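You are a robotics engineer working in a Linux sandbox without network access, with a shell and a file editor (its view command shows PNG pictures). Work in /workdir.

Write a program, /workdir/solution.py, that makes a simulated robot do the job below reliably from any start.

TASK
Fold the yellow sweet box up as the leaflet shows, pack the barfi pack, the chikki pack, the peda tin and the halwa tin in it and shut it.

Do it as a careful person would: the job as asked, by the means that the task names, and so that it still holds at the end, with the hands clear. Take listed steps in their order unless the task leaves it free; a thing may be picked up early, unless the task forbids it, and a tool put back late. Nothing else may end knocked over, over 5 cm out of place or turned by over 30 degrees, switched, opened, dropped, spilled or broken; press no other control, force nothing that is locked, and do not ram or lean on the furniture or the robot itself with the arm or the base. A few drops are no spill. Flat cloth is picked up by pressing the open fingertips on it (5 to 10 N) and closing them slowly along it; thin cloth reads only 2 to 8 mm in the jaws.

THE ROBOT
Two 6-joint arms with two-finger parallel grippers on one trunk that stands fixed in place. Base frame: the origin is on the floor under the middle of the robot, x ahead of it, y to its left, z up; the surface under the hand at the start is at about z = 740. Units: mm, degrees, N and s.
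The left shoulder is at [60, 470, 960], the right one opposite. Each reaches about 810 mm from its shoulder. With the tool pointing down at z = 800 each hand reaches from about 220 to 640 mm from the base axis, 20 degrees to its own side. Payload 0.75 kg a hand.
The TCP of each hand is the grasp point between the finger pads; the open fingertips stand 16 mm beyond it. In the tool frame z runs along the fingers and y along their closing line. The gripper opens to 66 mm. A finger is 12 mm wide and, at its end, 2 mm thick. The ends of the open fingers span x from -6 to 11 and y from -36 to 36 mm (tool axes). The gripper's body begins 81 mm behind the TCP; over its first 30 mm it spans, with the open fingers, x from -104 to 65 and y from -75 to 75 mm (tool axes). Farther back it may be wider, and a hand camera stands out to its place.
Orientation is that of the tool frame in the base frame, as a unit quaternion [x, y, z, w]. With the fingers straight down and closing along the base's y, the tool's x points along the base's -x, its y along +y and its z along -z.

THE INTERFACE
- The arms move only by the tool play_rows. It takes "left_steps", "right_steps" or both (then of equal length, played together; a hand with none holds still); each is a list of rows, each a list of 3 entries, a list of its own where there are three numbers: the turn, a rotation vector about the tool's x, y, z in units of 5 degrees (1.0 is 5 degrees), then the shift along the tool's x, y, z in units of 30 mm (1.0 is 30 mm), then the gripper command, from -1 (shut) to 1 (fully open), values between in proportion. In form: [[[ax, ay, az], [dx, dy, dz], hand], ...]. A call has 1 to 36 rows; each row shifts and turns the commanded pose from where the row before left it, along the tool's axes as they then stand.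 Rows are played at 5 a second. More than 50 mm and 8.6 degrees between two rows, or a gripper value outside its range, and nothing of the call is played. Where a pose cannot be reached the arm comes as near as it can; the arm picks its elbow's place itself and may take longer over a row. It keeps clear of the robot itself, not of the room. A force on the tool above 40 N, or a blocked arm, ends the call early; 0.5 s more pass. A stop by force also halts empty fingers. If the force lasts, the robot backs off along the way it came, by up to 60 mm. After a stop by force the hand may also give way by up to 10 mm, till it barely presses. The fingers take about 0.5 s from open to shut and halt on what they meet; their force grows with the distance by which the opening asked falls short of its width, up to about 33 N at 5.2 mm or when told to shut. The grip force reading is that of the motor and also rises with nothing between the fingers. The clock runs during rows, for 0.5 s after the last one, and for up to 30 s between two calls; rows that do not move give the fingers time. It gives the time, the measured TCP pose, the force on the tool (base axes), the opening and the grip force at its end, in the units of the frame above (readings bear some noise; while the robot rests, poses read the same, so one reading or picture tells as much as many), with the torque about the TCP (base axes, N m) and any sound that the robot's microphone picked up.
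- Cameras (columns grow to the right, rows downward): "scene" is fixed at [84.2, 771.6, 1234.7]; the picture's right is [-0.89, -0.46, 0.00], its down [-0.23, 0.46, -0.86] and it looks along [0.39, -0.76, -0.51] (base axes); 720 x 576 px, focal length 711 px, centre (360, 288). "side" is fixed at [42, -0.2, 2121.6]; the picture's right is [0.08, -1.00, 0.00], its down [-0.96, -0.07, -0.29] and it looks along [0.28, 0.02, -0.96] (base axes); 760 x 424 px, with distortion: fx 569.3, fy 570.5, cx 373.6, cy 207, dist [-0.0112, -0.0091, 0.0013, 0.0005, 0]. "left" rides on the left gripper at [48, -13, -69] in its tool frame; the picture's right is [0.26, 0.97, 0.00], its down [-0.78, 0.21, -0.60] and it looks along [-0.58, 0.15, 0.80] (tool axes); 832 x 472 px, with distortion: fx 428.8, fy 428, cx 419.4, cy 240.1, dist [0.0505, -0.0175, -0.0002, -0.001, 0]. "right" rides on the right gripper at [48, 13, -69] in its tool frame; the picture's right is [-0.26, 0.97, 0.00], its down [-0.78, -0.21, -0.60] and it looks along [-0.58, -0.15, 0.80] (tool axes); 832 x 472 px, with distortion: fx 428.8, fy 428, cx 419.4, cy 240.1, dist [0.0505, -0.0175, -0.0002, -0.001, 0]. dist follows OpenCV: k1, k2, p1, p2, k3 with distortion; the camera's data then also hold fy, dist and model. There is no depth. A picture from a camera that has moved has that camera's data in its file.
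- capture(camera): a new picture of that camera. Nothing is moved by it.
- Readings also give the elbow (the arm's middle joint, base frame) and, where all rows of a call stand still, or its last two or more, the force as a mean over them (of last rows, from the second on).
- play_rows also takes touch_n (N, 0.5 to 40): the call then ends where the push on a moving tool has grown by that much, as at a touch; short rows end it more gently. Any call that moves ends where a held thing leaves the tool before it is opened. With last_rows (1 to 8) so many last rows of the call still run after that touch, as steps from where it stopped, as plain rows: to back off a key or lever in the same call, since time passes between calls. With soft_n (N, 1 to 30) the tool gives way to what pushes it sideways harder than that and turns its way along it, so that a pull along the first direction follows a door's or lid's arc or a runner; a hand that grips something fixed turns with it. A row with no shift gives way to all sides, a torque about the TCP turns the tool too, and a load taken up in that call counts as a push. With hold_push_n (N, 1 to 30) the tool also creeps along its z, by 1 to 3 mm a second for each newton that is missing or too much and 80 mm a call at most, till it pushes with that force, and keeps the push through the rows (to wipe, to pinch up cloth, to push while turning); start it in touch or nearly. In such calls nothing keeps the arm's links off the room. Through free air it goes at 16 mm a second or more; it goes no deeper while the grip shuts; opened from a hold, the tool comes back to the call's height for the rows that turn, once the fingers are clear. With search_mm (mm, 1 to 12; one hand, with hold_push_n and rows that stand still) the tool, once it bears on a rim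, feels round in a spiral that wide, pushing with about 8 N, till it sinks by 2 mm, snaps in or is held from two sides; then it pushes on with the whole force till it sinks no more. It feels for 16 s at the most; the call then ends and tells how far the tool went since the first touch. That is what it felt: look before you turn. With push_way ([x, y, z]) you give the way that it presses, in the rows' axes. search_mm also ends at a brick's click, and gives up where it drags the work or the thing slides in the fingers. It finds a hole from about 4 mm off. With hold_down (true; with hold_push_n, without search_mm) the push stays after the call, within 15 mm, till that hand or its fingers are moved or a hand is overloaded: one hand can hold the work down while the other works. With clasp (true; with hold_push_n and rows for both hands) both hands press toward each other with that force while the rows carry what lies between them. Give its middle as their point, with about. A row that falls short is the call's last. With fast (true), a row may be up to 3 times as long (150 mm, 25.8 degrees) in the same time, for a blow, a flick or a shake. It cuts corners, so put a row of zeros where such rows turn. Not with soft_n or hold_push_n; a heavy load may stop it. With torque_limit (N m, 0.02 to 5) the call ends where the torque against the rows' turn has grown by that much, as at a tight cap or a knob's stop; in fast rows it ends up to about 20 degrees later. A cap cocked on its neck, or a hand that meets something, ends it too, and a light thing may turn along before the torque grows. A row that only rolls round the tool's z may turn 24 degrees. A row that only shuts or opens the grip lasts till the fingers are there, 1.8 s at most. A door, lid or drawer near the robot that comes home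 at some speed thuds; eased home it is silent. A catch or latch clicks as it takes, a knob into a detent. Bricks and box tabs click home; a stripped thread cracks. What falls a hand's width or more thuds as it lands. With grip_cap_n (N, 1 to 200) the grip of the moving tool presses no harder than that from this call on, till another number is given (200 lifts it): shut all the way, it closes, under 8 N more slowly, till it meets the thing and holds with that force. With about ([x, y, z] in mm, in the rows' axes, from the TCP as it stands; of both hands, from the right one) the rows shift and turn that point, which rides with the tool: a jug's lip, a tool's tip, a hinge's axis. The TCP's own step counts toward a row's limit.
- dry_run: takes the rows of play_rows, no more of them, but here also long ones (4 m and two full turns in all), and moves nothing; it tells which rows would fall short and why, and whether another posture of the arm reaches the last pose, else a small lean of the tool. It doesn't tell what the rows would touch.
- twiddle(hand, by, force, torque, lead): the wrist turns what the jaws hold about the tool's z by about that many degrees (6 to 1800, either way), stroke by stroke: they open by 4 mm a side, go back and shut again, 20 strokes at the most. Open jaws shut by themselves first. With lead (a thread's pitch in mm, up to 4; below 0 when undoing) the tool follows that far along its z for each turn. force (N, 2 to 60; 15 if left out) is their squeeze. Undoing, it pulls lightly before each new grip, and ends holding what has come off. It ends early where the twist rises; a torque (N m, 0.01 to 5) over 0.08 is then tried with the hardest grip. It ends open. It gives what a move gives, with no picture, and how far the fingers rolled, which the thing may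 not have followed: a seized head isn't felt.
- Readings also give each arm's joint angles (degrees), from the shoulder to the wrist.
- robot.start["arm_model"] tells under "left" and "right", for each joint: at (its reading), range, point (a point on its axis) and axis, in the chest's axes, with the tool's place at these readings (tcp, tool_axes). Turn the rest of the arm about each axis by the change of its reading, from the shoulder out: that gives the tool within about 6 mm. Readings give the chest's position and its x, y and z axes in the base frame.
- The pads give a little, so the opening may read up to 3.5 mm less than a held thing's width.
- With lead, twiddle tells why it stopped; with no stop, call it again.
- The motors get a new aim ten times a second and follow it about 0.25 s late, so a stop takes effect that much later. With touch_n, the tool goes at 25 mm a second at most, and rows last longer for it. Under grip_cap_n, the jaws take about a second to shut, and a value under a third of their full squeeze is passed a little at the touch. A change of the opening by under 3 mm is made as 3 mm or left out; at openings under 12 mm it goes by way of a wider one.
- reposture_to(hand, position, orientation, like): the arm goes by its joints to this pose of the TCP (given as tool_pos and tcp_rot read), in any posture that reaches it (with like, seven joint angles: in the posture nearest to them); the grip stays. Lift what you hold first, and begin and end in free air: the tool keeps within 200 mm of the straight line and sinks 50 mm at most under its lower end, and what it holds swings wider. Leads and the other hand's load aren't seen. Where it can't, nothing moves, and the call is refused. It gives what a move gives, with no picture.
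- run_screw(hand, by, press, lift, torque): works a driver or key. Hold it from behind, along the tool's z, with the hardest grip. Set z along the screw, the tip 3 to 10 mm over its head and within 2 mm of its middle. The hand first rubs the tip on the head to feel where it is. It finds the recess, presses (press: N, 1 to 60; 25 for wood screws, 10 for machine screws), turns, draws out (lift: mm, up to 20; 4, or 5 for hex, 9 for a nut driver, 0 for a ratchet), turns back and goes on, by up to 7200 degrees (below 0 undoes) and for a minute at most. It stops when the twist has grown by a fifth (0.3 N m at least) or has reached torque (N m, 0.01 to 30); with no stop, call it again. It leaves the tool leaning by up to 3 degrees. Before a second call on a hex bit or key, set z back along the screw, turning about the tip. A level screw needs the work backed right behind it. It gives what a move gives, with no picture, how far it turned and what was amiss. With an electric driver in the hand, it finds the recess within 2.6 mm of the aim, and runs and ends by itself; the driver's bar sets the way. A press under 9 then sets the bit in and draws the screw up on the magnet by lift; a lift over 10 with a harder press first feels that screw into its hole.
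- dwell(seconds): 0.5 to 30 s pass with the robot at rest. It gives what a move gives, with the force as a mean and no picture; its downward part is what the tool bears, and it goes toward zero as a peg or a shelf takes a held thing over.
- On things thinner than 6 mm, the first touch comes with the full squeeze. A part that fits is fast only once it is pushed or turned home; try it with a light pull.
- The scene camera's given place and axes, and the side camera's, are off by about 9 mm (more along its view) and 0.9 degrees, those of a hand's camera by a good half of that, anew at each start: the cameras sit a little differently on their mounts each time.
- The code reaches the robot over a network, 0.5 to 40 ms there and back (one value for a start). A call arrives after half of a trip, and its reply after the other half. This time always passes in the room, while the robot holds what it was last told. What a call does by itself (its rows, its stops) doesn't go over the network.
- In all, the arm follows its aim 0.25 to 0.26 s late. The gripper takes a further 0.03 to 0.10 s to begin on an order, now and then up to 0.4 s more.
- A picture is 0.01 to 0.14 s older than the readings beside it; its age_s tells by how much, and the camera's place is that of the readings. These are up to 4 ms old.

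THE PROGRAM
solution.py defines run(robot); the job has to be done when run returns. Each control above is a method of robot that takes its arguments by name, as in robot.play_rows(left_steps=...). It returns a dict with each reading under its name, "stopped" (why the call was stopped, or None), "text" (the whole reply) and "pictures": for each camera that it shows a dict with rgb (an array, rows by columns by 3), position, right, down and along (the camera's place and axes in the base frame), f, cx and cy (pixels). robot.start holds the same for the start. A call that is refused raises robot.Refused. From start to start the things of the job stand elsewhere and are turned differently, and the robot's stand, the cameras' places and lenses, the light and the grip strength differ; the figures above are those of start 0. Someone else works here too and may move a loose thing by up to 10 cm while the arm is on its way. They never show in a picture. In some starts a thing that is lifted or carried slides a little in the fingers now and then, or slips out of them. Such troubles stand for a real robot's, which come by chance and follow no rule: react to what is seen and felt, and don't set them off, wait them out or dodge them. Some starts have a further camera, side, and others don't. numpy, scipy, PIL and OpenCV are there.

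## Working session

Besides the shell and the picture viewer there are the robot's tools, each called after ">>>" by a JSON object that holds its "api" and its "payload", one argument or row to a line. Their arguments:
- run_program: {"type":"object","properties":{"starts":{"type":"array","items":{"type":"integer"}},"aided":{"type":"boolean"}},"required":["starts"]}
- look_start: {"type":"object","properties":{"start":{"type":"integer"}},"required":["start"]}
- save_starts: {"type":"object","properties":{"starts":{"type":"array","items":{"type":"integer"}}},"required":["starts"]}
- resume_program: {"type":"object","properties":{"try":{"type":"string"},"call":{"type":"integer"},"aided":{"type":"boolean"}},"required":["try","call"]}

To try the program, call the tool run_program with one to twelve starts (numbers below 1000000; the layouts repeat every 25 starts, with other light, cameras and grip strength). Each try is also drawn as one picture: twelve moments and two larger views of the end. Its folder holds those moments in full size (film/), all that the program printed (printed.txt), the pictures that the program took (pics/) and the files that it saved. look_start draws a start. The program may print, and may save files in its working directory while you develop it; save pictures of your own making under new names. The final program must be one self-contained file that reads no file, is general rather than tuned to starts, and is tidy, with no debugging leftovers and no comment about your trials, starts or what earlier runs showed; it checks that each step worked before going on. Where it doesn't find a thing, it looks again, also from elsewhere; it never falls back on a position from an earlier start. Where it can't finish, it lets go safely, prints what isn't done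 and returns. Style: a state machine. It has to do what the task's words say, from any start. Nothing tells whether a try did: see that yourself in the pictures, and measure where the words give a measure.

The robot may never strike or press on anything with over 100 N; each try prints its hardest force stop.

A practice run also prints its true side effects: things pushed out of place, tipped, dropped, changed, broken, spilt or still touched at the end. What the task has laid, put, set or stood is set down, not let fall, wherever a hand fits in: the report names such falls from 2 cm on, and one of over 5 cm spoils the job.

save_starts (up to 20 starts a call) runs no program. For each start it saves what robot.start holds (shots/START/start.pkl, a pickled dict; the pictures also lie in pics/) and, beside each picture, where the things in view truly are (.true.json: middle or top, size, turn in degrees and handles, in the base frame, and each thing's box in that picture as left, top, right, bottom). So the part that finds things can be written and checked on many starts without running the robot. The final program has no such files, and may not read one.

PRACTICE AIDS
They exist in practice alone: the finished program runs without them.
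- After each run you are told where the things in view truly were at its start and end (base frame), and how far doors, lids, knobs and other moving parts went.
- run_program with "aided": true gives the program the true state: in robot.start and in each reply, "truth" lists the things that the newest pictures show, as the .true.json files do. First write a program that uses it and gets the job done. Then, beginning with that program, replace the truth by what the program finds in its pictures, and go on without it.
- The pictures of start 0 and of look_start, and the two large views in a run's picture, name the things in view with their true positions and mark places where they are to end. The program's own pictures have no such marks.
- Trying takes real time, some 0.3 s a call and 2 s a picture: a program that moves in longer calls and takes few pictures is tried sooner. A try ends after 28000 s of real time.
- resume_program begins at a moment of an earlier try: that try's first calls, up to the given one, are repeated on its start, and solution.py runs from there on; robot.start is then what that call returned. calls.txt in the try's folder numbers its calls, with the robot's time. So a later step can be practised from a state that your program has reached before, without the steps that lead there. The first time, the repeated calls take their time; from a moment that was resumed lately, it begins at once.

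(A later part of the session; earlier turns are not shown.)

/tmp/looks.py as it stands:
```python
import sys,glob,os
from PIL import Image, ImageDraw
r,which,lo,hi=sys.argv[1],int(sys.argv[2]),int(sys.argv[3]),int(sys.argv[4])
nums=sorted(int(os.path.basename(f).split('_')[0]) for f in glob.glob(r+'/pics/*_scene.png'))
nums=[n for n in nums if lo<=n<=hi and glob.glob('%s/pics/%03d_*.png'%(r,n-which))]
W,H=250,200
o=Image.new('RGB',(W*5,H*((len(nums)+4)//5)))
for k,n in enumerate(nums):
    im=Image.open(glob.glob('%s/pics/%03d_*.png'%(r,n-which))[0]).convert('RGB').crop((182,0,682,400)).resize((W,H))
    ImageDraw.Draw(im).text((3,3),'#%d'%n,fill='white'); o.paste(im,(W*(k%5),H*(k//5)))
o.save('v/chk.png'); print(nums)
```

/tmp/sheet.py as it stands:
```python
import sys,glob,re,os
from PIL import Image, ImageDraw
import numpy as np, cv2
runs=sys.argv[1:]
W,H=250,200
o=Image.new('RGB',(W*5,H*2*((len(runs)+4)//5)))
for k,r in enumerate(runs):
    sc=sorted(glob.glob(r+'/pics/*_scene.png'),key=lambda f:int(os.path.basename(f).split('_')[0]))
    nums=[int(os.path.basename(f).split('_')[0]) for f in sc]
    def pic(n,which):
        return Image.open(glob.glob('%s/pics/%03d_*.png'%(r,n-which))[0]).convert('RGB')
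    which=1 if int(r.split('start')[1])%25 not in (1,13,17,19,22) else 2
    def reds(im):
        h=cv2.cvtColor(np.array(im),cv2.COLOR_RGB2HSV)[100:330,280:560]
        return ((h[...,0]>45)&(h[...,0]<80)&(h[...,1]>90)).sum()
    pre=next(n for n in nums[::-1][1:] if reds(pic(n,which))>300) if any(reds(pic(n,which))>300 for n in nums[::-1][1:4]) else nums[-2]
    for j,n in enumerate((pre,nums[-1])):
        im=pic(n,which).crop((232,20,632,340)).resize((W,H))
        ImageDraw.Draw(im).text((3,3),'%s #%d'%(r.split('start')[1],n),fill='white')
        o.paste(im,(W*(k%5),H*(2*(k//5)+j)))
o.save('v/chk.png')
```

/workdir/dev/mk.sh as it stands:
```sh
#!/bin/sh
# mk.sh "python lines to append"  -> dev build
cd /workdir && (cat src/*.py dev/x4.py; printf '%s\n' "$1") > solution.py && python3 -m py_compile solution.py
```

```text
truly, parts that move: yellow sweet box wall top turns from 90 (shut) to 0 (open) degrees: -0 at the start, -0 to 93.9 on the way, 87.9 at the end; yellow sweet box inner wall turns from 90 (shut) to 0 (open) degrees: -0 at the start, -0 to 134.9 on the way, 91.4 at the end; yellow sweet box front wall turns from 90 (shut) to 0 (open) degrees: -0 at the start, -0.2 to 90.6 on the way, 89.4 at the end; yellow sweet box left front ear turns from 90 (shut) to 0 (open) degrees: -0 at the start, -68.1 to 172 on the way, 89.6 at the end; yellow sweet box right front ear turns from 90 (shut) to 0 (open) degrees: -0 at the start, -70.1 to 172 on the way, 89.6 at the end; yellow sweet box left side turns from 90 (shut) to 0 (open) degrees: -0 at the start, -0 to 157.7 on the way, 89.1 at the end; yellow sweet box right side turns from 90 (shut) to 0 (open) degrees: -0 at the start, -0 to 158.6 on the way, 89.6 at the end; yellow sweet box back wall turns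 from 90 (shut) to 0 (open) degrees: -0 at the start, -0.4 to 90.6 on the way, 87.6 at the end
Starting the step 'pack' over: the barfi pack is no longer where it was seen
The box is folded, packed and shut.

start 422: the program ran to its end; ended at 1416 s after 562 calls; force stops 0; side effects: none; picture: runs/167_start422/film.png
truly, at the start (base frame, mm): yellow sweet box middle [469.0, -41.0, 741.0], turned -175.0 degrees; barfi pack middle [353.0, -371.0, 751.0], turned 134.0 degrees; yellow sweet box inside top [469.0, -43.0, 743.0], turned -175.0 degrees; chikki pack middle [470.0, -476.0, 750.0], turned 173.0 degrees; peda tin middle [383.0, 290.0, 751.0], turned 2.0 degrees; halwa tin middle [601.0, 261.0, 751.0], turned -42.0 degrees; yellow sweet box inner wall middle [456.0, 113.0, 741.0], turned to -0.0 degrees (shut 90.0, open 0.0); yellow sweet box wall top middle [458.0, 85.0, 741.0], turned to -0.0 degrees (shut 90.0, open 0.0); yellow sweet box right front ear middle [354.0, 47.0, 741.0], turned to -0.0 degrees (shut 90.0, open 0.0); yellow sweet box front wall middle [461.0, 56.0, 741.0], turned to -0.0 degrees (shut 90.0, open 0.0); yellow sweet box right lid wing middle [390.0, -241.0, 741.0], turned to 0.0 degrees (shut 90.0, open 0.0); yellow sweet box lid middle [485.0, -229.0, 741.0], turned to 0.0 degrees (shut 90.0, open 0.0); yellow sweet box right back ear middle [371.0, -147.0, 741.0], turned to 0.0 degrees (shut 90.0, open 0.0); yellow sweet box lid flap middle [493.0, -317.0, 741.0], turned to 0.0 degrees (shut 90.0, open 0.0); yellow sweet box left front ear middle [567.0, 65.0, 741.0], turned to -0.0 degrees (shut 90.0, open 0.0); yellow sweet box right side middle [362.0, -50.0, 741.0], turned to -0.0 degrees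 (shut 90.0, open 0.0)
truly, at the end (base frame, mm): yellow sweet box middle [373.0, -15.0, 741.0], turned -180.0 degrees; barfi pack middle [407.0, 3.0, 754.0], turned -179.0 degrees; yellow sweet box inside top [373.0, -17.0, 743.0], turned -180.0 degrees; peda tin middle [406.0, -57.0, 754.0], turned 2.0 degrees; halwa tin middle [343.0, -54.0, 754.0], turned -42.0 degrees; yellow sweet box back wall middle [373.0, -88.0, 767.0], turned to 87.7 degrees (shut 90.0, open 0.0); yellow sweet box left back ear middle [426.0, -83.0, 767.0], turned to 89.8 degrees (shut 90.0, open 0.0); yellow sweet box right back ear middle [320.0, -83.0, 767.0], turned to 89.5 degrees (shut 90.0, open 0.0); yellow sweet box wall top middle [373.0, 54.0, 793.0], turned to 87.7 degrees (shut 90.0, open 0.0); yellow sweet box front wall middle [373.0, 57.0, 767.0], turned to 89.4 degrees (shut 90.0, open 0.0); yellow sweet box left front ear middle [425.0, 54.0, 767.0], turned to 89.6 degrees (shut 90.0, open 0.0); yellow sweet box inner wall middle [373.0, 50.0, 768.0], turned to 91.5 degrees (shut 90.0, open 0.0); yellow sweet box right front ear middle [321.0, 53.0, 767.0], turned to 89.6 degrees (shut 90.0, open 0.0); yellow sweet box lid flap middle [373.0, 45.0, 766.0], turned to 85.0 degrees (shut 90.0, open 0.0); yellow sweet box lid middle [373.0, -22.0, 790.0], turned to 94.7 degrees (shut 90.0, open 0.0); yellow sweet box left lid wing middle [450.0, -20.0, 770.0], turned to 89.3 degrees (shut 90.0, open 0.0)
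truly, parts that move: yellow sweet box inner wall turns from 90 (shut) to 0 (open) degrees: -0 at the start, -0 to 134.5 on the way, 91.5 at the end; yellow sweet box wall top turns from 90 (shut) to 0 (open) degrees: -0 at the start, -0 to 93.1 on the way, 87.7 at the end; yellow sweet box right front ear turns from 90 (shut) to 0 (open) degrees: -0 at the start, -69.7 to 172 on the way, 89.6 at the end; yellow sweet box front wall turns from 90 (shut) to 0 (open) degrees: -0 at the start, -0.2 to 90.6 on the way, 89.4 at the end; yellow sweet box right lid wing turns from 90 (shut) to 0 (open) degrees: 0 at the start, 0 to 163.2 on the way, 94.6 at the end; yellow sweet box lid turns from 90 (shut) to 0 (open) degrees: 0 at the start, -1.6 to 94.8 on the way, 94.7 at the end; yellow sweet box right back ear turns from 90 (shut) to 0 (open) degrees: 0 at the start, -69.7 to 167.6 on the way, 89.5 at the end; yellow sweet box lid flap turns from 90 (shut) to 0 (open) degrees: 0 at the start, 0 to 103.8 on the way, 85 at the end
Starting the step 'pack' over: the chikki pack is no longer where it was seen
The box is folded, packed and shut.
```

```bash
cd /workdir; python3 /tmp/sheet.py runs/167_start*; for s in 415 408 406 411; do echo == $s; grep -n -i -B3 -A1 'force on the tool\|out of reach\|stopped' runs/167_start$s/calls.txt | cut -c1-200 | head -12; done; head -5 runs/167_start415/calls.txt | cut -c1-200
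```

```text
== 415
== 408
== 406
== 411
1 5.8 s play_rows
2 6.5 s reposture_to
3 7.2 s reposture_to
4 7.2 s capture
5 15.7 s play_rows
```

View /workdir/v/chk.png

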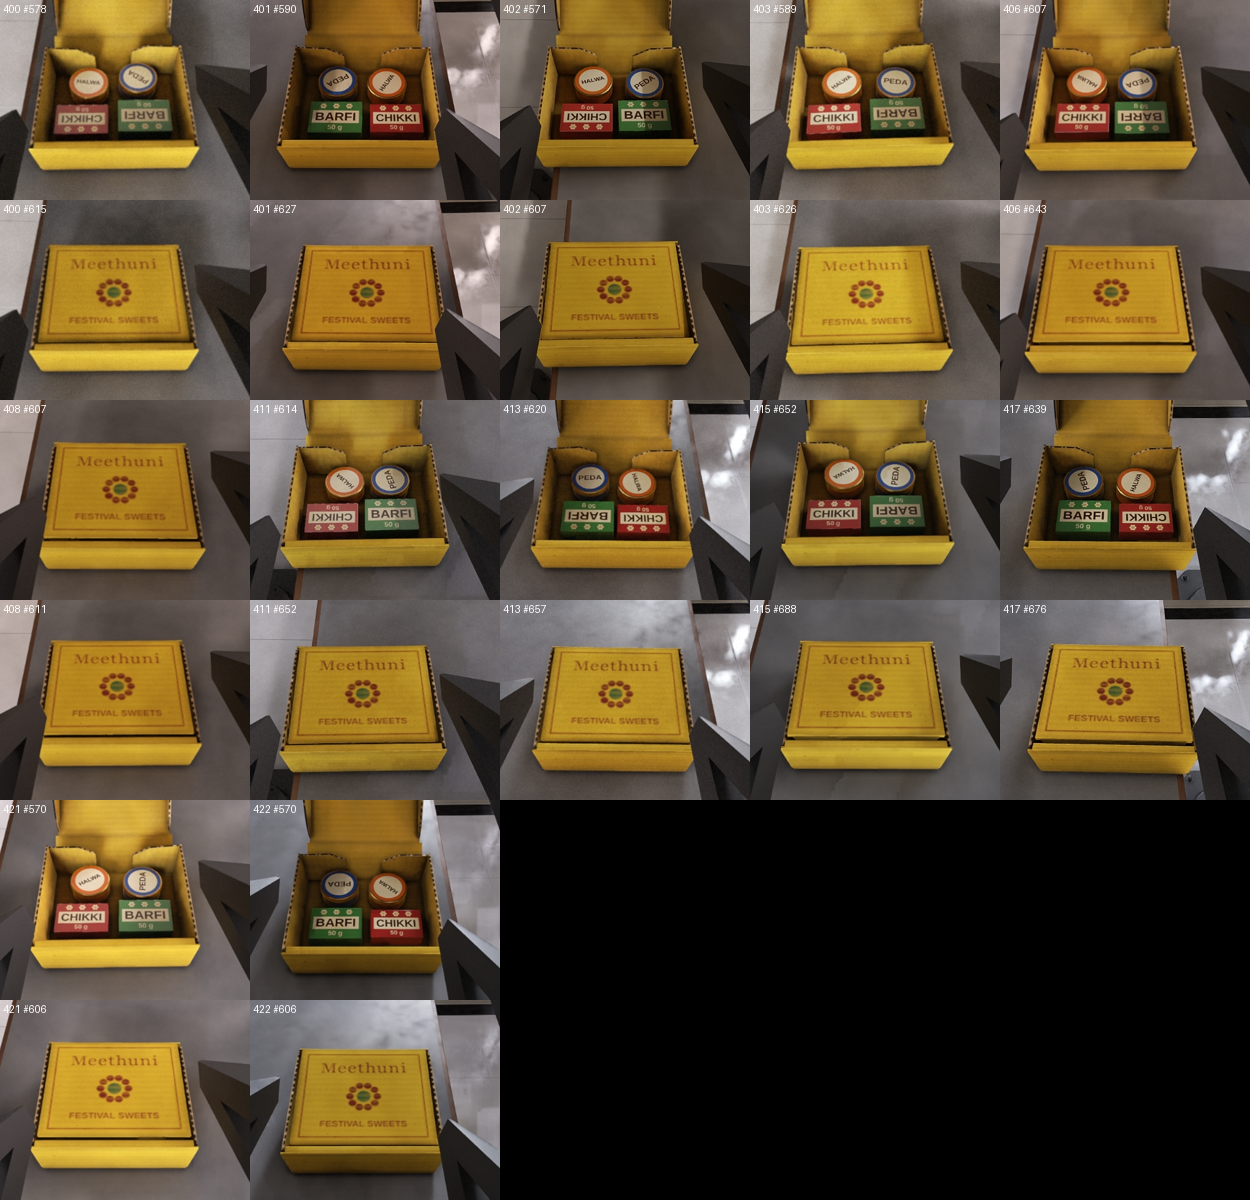

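```bash
cd /workdir; python3 /tmp/looks.py runs/167_start408 1 480 620; sh dev/mk.sh "STRICT=0
UNTIL='fold_back'"
```

```text
[480, 500, 523, 548, 575, 607, 611]
```

View /workdir/v/chk.png

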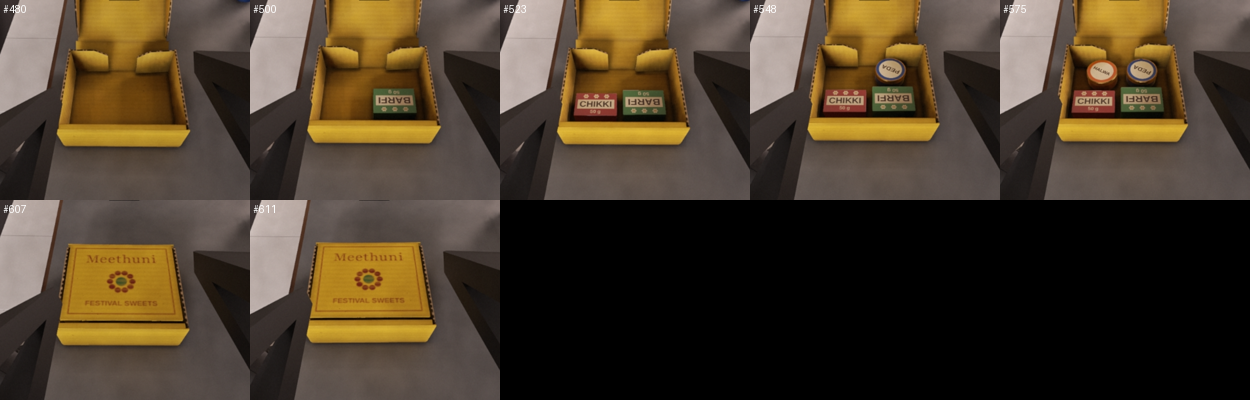

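>>> {"api": "run_program", "payload": {
  "starts": [415,408,406,411],
  "aided": true
}}

```text
start 415: the program ran to its end; ended at 748 s after 303 calls; force stops 0; side effects: none; picture: runs/168_start415/film.png
truly, at the start (base frame, mm): yellow sweet box middle [411.0, -100.0, 741.0], turned 25.0 degrees; barfi pack middle [260.0, -327.0, 751.0], turned -118.0 degrees; yellow sweet box inside top [410.0, -99.0, 743.0], turned 25.0 degrees; chikki pack middle [499.0, -320.0, 750.0], turned -57.0 degrees; peda tin middle [269.0, 257.0, 751.0], turned 82.0 degrees; halwa tin middle [280.0, 412.0, 751.0], turned -146.0 degrees; yellow sweet box left front ear middle [355.0, -234.0, 741.0], turned to -0.0 degrees (shut 90.0, open 0.0); yellow sweet box left side middle [314.0, -145.0, 741.0], turned to -0.0 degrees (shut 90.0, open 0.0); yellow sweet box front wall middle [452.0, -189.0, 741.0], turned to -0.0 degrees (shut 90.0, open 0.0); yellow sweet box lid middle [332.0, 72.0, 741.0], turned to -0.0 degrees (shut 90.0, open 0.0); yellow sweet box wall top middle [464.0, -215.0, 741.0], turned to -0.0 degrees (shut 90.0, open 0.0); yellow sweet box lid flap middle [295.0, 151.0, 741.0], turned to 0.0 degrees (shut 90.0, open 0.0); yellow sweet box inner wall middle [476.0, -241.0, 741.0], turned to -0.0 degrees (shut 90.0, open 0.0); yellow sweet box right lid wing middle [418.0, 115.0, 741.0], turned to 0.0 degrees (shut 90.0, open 0.0); yellow sweet box left lid wing middle [243.0, 34.0, 741.0], turned to 0.0 degrees (shut 90.0, open 0.0); yellow sweet box back wall middle [370.0, -12.0, 741.0], turned to -0.0 degrees (shut 90.0, open 0.0)
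truly, at the end (base frame, mm): yellow sweet box middle [399.0, -41.0, 742.0], turned -1.0 degrees; barfi pack middle [260.0, -327.0, 751.0], turned -118.0 degrees; yellow sweet box inside top [399.0, -40.0, 743.0], turned -1.0 degrees; chikki pack middle [499.0, -320.0, 750.0], turned -57.0 degrees; peda tin middle [400.0, 352.0, 751.0], turned 81.0 degrees; halwa tin middle [280.0, 412.0, 751.0], turned -146.0 degrees; yellow sweet box wall top middle [398.0, -110.0, 793.0], turned to 90.2 degrees (shut 90.0, open 0.0); yellow sweet box inner wall middle [398.0, -106.0, 767.0], turned to 89.0 degrees (shut 90.0, open 0.0); yellow sweet box front wall middle [398.0, -113.0, 767.0], turned to 89.4 degrees (shut 90.0, open 0.0); yellow sweet box left front ear middle [346.0, -109.0, 767.0], turned to 89.6 degrees (shut 90.0, open 0.0); yellow sweet box right front ear middle [451.0, -110.0, 767.0], turned to 89.6 degrees (shut 90.0, open 0.0); yellow sweet box left side middle [317.0, -41.0, 767.0], turned to 89.5 degrees (shut 90.0, open 0.0); yellow sweet box right side middle [481.0, -42.0, 767.0], turned to 89.5 degrees (shut 90.0, open 0.0); yellow sweet box right back ear middle [453.0, 25.0, 767.0], turned to 93.8 degrees (shut 90.0, open 0.0); yellow sweet box left back ear middle [346.0, 26.0, 767.0], turned to 92.4 degrees (shut 90.0, open 0.0); yellow sweet box back wall middle [400.0, 56.0, 742.0], turned to 0.0 degrees (shut 90.0, open 0.0)
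truly, parts that move: yellow sweet box left front ear turns from 90 (shut) to 0 (open) degrees: -0 at the start, -68 to 172 on the way, 89.6 at the end; yellow sweet box left side turns from 90 (shut) to 0 (open) degrees: -0 at the start, -0 to 157.7 on the way, 89.5 at the end; yellow sweet box front wall turns from 90 (shut) to 0 (open) degrees: -0 at the start, -0.2 to 90.6 on the way, 89.4 at the end; yellow sweet box lid turns from 90 (shut) to 0 (open) degrees: -0 at the start, -0.6 to 0.2 on the way, -0 at the end; yellow sweet box wall top turns from 90 (shut) to 0 (open) degrees: -0 at the start, -0 to 91.3 on the way, 90.2 at the end; yellow sweet box lid flap turns from 90 (shut) to 0 (open) degrees: 0 at the start, 0 to 0.2 on the way, 0.2 at the end; yellow sweet box inner wall turns from 90 (shut) to 0 (open) degrees: -0 at the start, -0 to 133.4 on the way, 89 at the end; yellow sweet box right lid wing turns from 90 (shut) to 0 (open) degrees: 0 at the start, 0 to 0.3 on the way, 0.3 at the end
281 seat >> stopped in row 3 (right hand): the held thing left the tool; the commanded pose is now t
until 303

start 408: the program ran to its end; ended at 761 s after 290 calls; force stops 0; side effects: none; picture: runs/168_start408/film.png
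truly, at the start (base frame, mm): yellow sweet box middle [423.0, -68.0, 741.0], turned 0.0 degrees; barfi pack middle [489.0, -401.0, 751.0], turned -99.0 degrees; yellow sweet box inside top [423.0, -66.0, 743.0], turned 0.0 degrees; chikki pack middle [600.0, -330.0, 750.0], turned 40.0 degrees; peda tin middle [649.0, 301.0, 751.0], turned 93.0 degrees; halwa tin middle [472.0, 346.0, 751.0], turned -29.0 degrees; yellow sweet box lid flap middle [422.0, 209.0, 741.0], turned to 0.0 degrees (shut 90.0, open 0.0); yellow sweet box lid middle [422.0, 121.0, 741.0], turned to 0.0 degrees (shut 90.0, open 0.0); yellow sweet box left lid wing middle [326.0, 124.0, 741.0], turned to 0.0 degrees (shut 90.0, open 0.0); yellow sweet box right lid wing middle [519.0, 125.0, 741.0], turned to 0.0 degrees (shut 90.0, open 0.0); yellow sweet box back wall middle [423.0, 29.0, 741.0], turned to -0.0 degrees (shut 90.0, open 0.0); yellow sweet box left back ear middle [316.0, 28.0, 741.0], turned to 0.0 degrees (shut 90.0, open 0.0); yellow sweet box right back ear middle [530.0, 29.0, 741.0], turned to 0.0 degrees (shut 90.0, open 0.0); yellow sweet box left front ear middle [316.0, -166.0, 741.0], turned to -0.0 degrees (shut 90.0, open 0.0); yellow sweet box inner wall middle [423.0, -223.0, 741.0], turned to -0.0 degrees (shut 90.0, open 0.0); yellow sweet box wall top middle [423.0, -194.0, 741.0], turned to -0.0 degrees (shut 90.0, open 0.0)
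truly, at the end (base frame, mm): yellow sweet box middle [412.0, -41.0, 742.0], turned -3.0 degrees; barfi pack middle [489.0, -401.0, 751.0], turned -99.0 degrees; yellow sweet box inside top [412.0, -39.0, 743.0], turned -3.0 degrees; chikki pack middle [600.0, -330.0, 750.0], turned 40.0 degrees; peda tin middle [649.0, 301.0, 751.0], turned 93.0 degrees; halwa tin middle [472.0, 346.0, 751.0], turned -29.0 degrees; yellow sweet box wall top middle [409.0, -110.0, 792.0], turned to 90.9 degrees (shut 90.0, open 0.0); yellow sweet box inner wall middle [409.0, -106.0, 767.0], turned to 88.3 degrees (shut 90.0, open 0.0); yellow sweet box front wall middle [409.0, -113.0, 767.0], turned to 89.4 degrees (shut 90.0, open 0.0); yellow sweet box left front ear middle [357.0, -107.0, 767.0], turned to 89.6 degrees (shut 90.0, open 0.0); yellow sweet box right front ear middle [461.0, -112.0, 767.0], turned to 89.6 degrees (shut 90.0, open 0.0); yellow sweet box left side middle [331.0, -37.0, 767.0], turned to 89.5 degrees (shut 90.0, open 0.0); yellow sweet box right side middle [494.0, -45.0, 767.0], turned to 89.5 degrees (shut 90.0, open 0.0); yellow sweet box left back ear middle [362.0, 28.0, 767.0], turned to 92.4 degrees (shut 90.0, open 0.0); yellow sweet box right back ear middle [469.0, 22.0, 767.0], turned to 94.1 degrees (shut 90.0, open 0.0); yellow sweet box back wall middle [417.0, 56.0, 742.0], turned to -0.2 degrees (shut 90.0, open 0.0)
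truly, parts that move: yellow sweet box lid flap turns from 90 (shut) to 0 (open) degrees: 0 at the start, 0 to 0.1 on the way, 0.1 at the end; yellow sweet box lid turns from 90 (shut) to 0 (open) degrees: 0 at the start, -0.4 to 0.1 on the way, -0 at the end; yellow sweet box left lid wing turns from 90 (shut) to 0 (open) degrees: 0 at the start, 0 to 0.2 on the way, 0.2 at the end; yellow sweet box right lid wing turns from 90 (shut) to 0 (open) degrees: 0 at the start, 0 to 0.2 on the way, 0.2 at the end; yellow sweet box back wall turns from 90 (shut) to 0 (open) degrees: -0 at the start, -0.3 to 0.3 on the way, -0.2 at the end; yellow sweet box left back ear turns from 90 (shut) to 0 (open) degrees: 0 at the start, -68.6 to 169.6 on the way, 92.4 at the end; yellow sweet box right back ear turns from 90 (shut) to 0 (open) degrees: 0 at the start, -73.6 to 172 on the way, 94.1 at the end; yellow sweet box left front ear turns from 90 (shut) to 0 (open) degrees: -0 at the start, -68.6 to 172 on the way, 89.6 at the end
268 seat >> stopped in row 3 (right hand): the held thing left the tool; the commanded pose is now t
until 290

start 406: the program ran to its end; ended at 798 s after 328 calls; force stops 1, the hardest at 40 N; side effects: none; picture: runs/168_start406/film.png
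truly, at the start (base frame, mm): yellow sweet box middle [452.0, -90.0, 741.0], turned 28.0 degrees; barfi pack middle [431.0, -435.0, 751.0], turned -175.0 degrees; yellow sweet box inside top [451.0, -89.0, 743.0], turned 28.0 degrees; chikki pack middle [326.0, -334.0, 750.0], turned 68.0 degrees; peda tin middle [360.0, 347.0, 751.0], turned -160.0 degrees; halwa tin middle [334.0, 253.0, 751.0], turned 147.0 degrees; yellow sweet box lid middle [363.0, 76.0, 741.0], turned to 0.0 degrees (shut 90.0, open 0.0); yellow sweet box left lid wing middle [276.0, 33.0, 741.0], turned to 0.0 degrees (shut 90.0, open 0.0); yellow sweet box lid flap middle [321.0, 153.0, 741.0], turned to 0.0 degrees (shut 90.0, open 0.0); yellow sweet box back wall middle [406.0, -5.0, 741.0], turned to -0.0 degrees (shut 90.0, open 0.0); yellow sweet box left side middle [358.0, -141.0, 741.0], turned to -0.0 degrees (shut 90.0, open 0.0); yellow sweet box right lid wing middle [446.0, 125.0, 741.0], turned to 0.0 degrees (shut 90.0, open 0.0); yellow sweet box left back ear middle [312.0, -56.0, 741.0], turned to 0.0 degrees (shut 90.0, open 0.0); yellow sweet box left front ear middle [404.0, -227.0, 741.0], turned to -0.0 degrees (shut 90.0, open 0.0); yellow sweet box right back ear middle [501.0, 45.0, 741.0], turned to 0.0 degrees (shut 90.0, open 0.0); yellow sweet box front wall middle [498.0, -176.0, 741.0], turned to -0.0 degrees (shut 90.0, open 0.0)
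truly, at the end (base frame, mm): yellow sweet box middle [396.0, -17.0, 742.0], turned -2.0 degrees; barfi pack middle [431.0, -435.0, 751.0], turned -175.0 degrees; yellow sweet box inside top [396.0, -15.0, 743.0], turned -2.0 degrees; chikki pack middle [326.0, -334.0, 750.0], turned 68.0 degrees; peda tin middle [360.0, 347.0, 751.0], turned -160.0 degrees; halwa tin middle [451.0, 344.0, 751.0], turned 147.0 degrees; yellow sweet box wall top middle [394.0, -86.0, 792.0], turned to 92.4 degrees (shut 90.0, open 0.0); yellow sweet box inner wall middle [394.0, -82.0, 767.0], turned to 86.8 degrees (shut 90.0, open 0.0); yellow sweet box front wall middle [394.0, -89.0, 767.0], turned to 89.5 degrees (shut 90.0, open 0.0); yellow sweet box right front ear middle [446.0, -87.0, 767.0], turned to 89.6 degrees (shut 90.0, open 0.0); yellow sweet box left front ear middle [342.0, -84.0, 767.0], turned to 89.6 degrees (shut 90.0, open 0.0); yellow sweet box right side middle [478.0, -20.0, 767.0], turned to 89.7 degrees (shut 90.0, open 0.0); yellow sweet box left side middle [315.0, -14.0, 767.0], turned to 89.7 degrees (shut 90.0, open 0.0); yellow sweet box right back ear middle [452.0, 48.0, 767.0], turned to 92.8 degrees (shut 90.0, open 0.0); yellow sweet box left back ear middle [346.0, 53.0, 767.0], turned to 90.3 degrees (shut 90.0, open 0.0); yellow sweet box back wall middle [400.0, 80.0, 742.0], turned to -0.0 degrees (shut 90.0, open 0.0)
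truly, parts that move: yellow sweet box lid turns from 90 (shut) to 0 (open) degrees: 0 at the start, -0.5 to 0.1 on the way, -0 at the end; yellow sweet box left lid wing turns from 90 (shut) to 0 (open) degrees: 0 at the start, 0 to 0.4 on the way, 0.4 at the end; yellow sweet box lid flap turns from 90 (shut) to 0 (open) degrees: 0 at the start, 0 to 0.2 on the way, 0.1 at the end; yellow sweet box back wall turns from 90 (shut) to 0 (open) degrees: -0 at the start, -0.4 to 0.4 on the way, -0 at the end; yellow sweet box left side turns from 90 (shut) to 0 (open) degrees: -0 at the start, -0 to 157.8 on the way, 89.7 at the end; yellow sweet box right lid wing turns from 90 (shut) to 0 (open) degrees: 0 at the start, 0 to 0.5 on the way, 0.4 at the end; yellow sweet box left back ear turns from 90 (shut) to 0 (open) degrees: 0 at the start, -68.3 to 166.2 on the way, 90.3 at the end; yellow sweet box left front ear turns from 90 (shut) to 0 (open) degrees: -0 at the start, -68.4 to 172 on the way, 89.6 at the end
188 fold >> stopped in row 9 (left hand): the force on the tool passed its limit at 40 N (the readin
Starting the step 'fold sides' over: stopped in row 9 (left hand): the force on the tool passed its 
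305 seat >> stopped in row 1 (right hand): the held thing left the tool; the commanded pose is now t
308 seat >> heard: click, click | stopped in row 3 (right hand): the held thing left the tool; the c
until 328

start 411: the program ran to its end; ended at 821 s after 328 calls; force stops 0; side effects: none; picture: runs/168_start411/film.png
truly, at the start (base frame, mm): yellow sweet box middle [477.0, -67.0, 741.0], turned 22.0 degrees; barfi pack middle [383.0, -371.0, 751.0], turned 85.0 degrees; yellow sweet box inside top [476.0, -66.0, 743.0], turned 22.0 degrees; chikki pack middle [622.0, -398.0, 750.0], turned -154.0 degrees; peda tin middle [543.0, 289.0, 751.0], turned 105.0 degrees; halwa tin middle [658.0, 149.0, 751.0], turned 12.0 degrees; yellow sweet box left front ear middle [413.0, -198.0, 741.0], turned to -0.0 degrees (shut 90.0, open 0.0); yellow sweet box left side middle [377.0, -107.0, 741.0], turned to -0.0 degrees (shut 90.0, open 0.0); yellow sweet box left lid wing middle [316.0, 76.0, 741.0], turned to 0.0 degrees (shut 90.0, open 0.0); yellow sweet box front wall middle [513.0, -158.0, 741.0], turned to -0.0 degrees (shut 90.0, open 0.0); yellow sweet box left back ear middle [342.0, -17.0, 741.0], turned to 0.0 degrees (shut 90.0, open 0.0); yellow sweet box wall top middle [523.0, -185.0, 741.0], turned to -0.0 degrees (shut 90.0, open 0.0); yellow sweet box inner wall middle [534.0, -211.0, 741.0], turned to -0.0 degrees (shut 90.0, open 0.0); yellow sweet box lid middle [407.0, 109.0, 741.0], turned to 0.0 degrees (shut 90.0, open 0.0); yellow sweet box lid flap middle [375.0, 190.0, 741.0], turned to 0.0 degrees (shut 90.0, open 0.0); yellow sweet box back wall middle [441.0, 23.0, 741.0], turned to -0.0 degrees (shut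 90.0, open 0.0)
truly, at the end (base frame, mm): yellow sweet box middle [408.0, -32.0, 741.0], turned 0.0 degrees; barfi pack middle [383.0, -371.0, 751.0], turned 85.0 degrees; yellow sweet box inside top [408.0, -31.0, 743.0], turned 0.0 degrees; chikki pack middle [622.0, -398.0, 750.0], turned -154.0 degrees; peda tin middle [543.0, 289.0, 751.0], turned 105.0 degrees; halwa tin middle [658.0, 149.0, 751.0], turned 12.0 degrees; yellow sweet box wall top middle [408.0, -101.0, 793.0], turned to 89.9 degrees (shut 90.0, open 0.0); yellow sweet box inner wall middle [408.0, -97.0, 767.0], turned to 89.3 degrees (shut 90.0, open 0.0); yellow sweet box front wall middle [408.0, -104.0, 767.0], turned to 89.4 degrees (shut 90.0, open 0.0); yellow sweet box right front ear middle [461.0, -100.0, 767.0], turned to 89.6 degrees (shut 90.0, open 0.0); yellow sweet box left front ear middle [356.0, -101.0, 767.0], turned to 89.6 degrees (shut 90.0, open 0.0); yellow sweet box right side middle [490.0, -32.0, 767.0], turned to 89.4 degrees (shut 90.0, open 0.0); yellow sweet box left side middle [326.0, -33.0, 767.0], turned to 89.4 degrees (shut 90.0, open 0.0); yellow sweet box right back ear middle [461.0, 34.0, 767.0], turned to 94.0 degrees (shut 90.0, open 0.0); yellow sweet box left back ear middle [354.0, 34.0, 767.0], turned to 93.3 degrees (shut 90.0, open 0.0); yellow sweet box back wall middle [407.0, 65.0, 742.0], turned to 0.0 degrees (shut 90.0, open 0.0)
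truly, parts that move: yellow sweet box left front ear turns from 90 (shut) to 0 (open) degrees: -0 at the start, -72.6 to 172 on the way, 89.6 at the end; yellow sweet box left side turns from 90 (shut) to 0 (open) degrees: -0 at the start, -0 to 159.1 on the way, 89.4 at the end; yellow sweet box left lid wing turns from 90 (shut) to 0 (open) degrees: 0 at the start, 0 to 0.4 on the way, 0.3 at the end; yellow sweet box front wall turns from 90 (shut) to 0 (open) degrees: -0 at the start, -0.3 to 90.6 on the way, 89.4 at the end; yellow sweet box left back ear turns from 90 (shut) to 0 (open) degrees: 0 at the start, -72.5 to 171.9 on the way, 93.3 at the end; yellow sweet box wall top turns from 90 (shut) to 0 (open) degrees: -0 at the start, -0 to 90.9 on the way, 89.9 at the end; yellow sweet box inner wall turns from 90 (shut) to 0 (open) degrees: -0 at the start, -0 to 122.7 on the way, 89.3 at the end; yellow sweet box lid turns from 90 (shut) to 0 (open) degrees: 0 at the start, -0.5 to 0.3 on the way, -0 at the end
164 prise >> right hand out of reach, approached as far as the arm can: row 9 (row 9: the arm can't 
Starting the step 'fold sides' over: a pose was out of reach
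185 prise >> right hand out of reach, approached as far as the arm can: row 9 (row 9: the arm can't 
Starting the step 'fold sides' over: a pose was out of reach
until 328
```

```bash
cd /workdir && cp /tmp/solution_167.py solution.py && cat src/*.py | cmp - solution.py && echo same && wc solution.py && python3 -m py_compile solution.py && echo compiled && ls runs | tail -20
```

```text
same
  1947  12784 104794 solution.py
compiled
166_start307
166_start310
166_start314
166_start319
167_start400
167_start401
167_start402
167_start403
167_start406
167_start408
167_start411
167_start413
167_start415
167_start417
167_start421
167_start422
168_start406
168_start408
168_start411
168_start415
```

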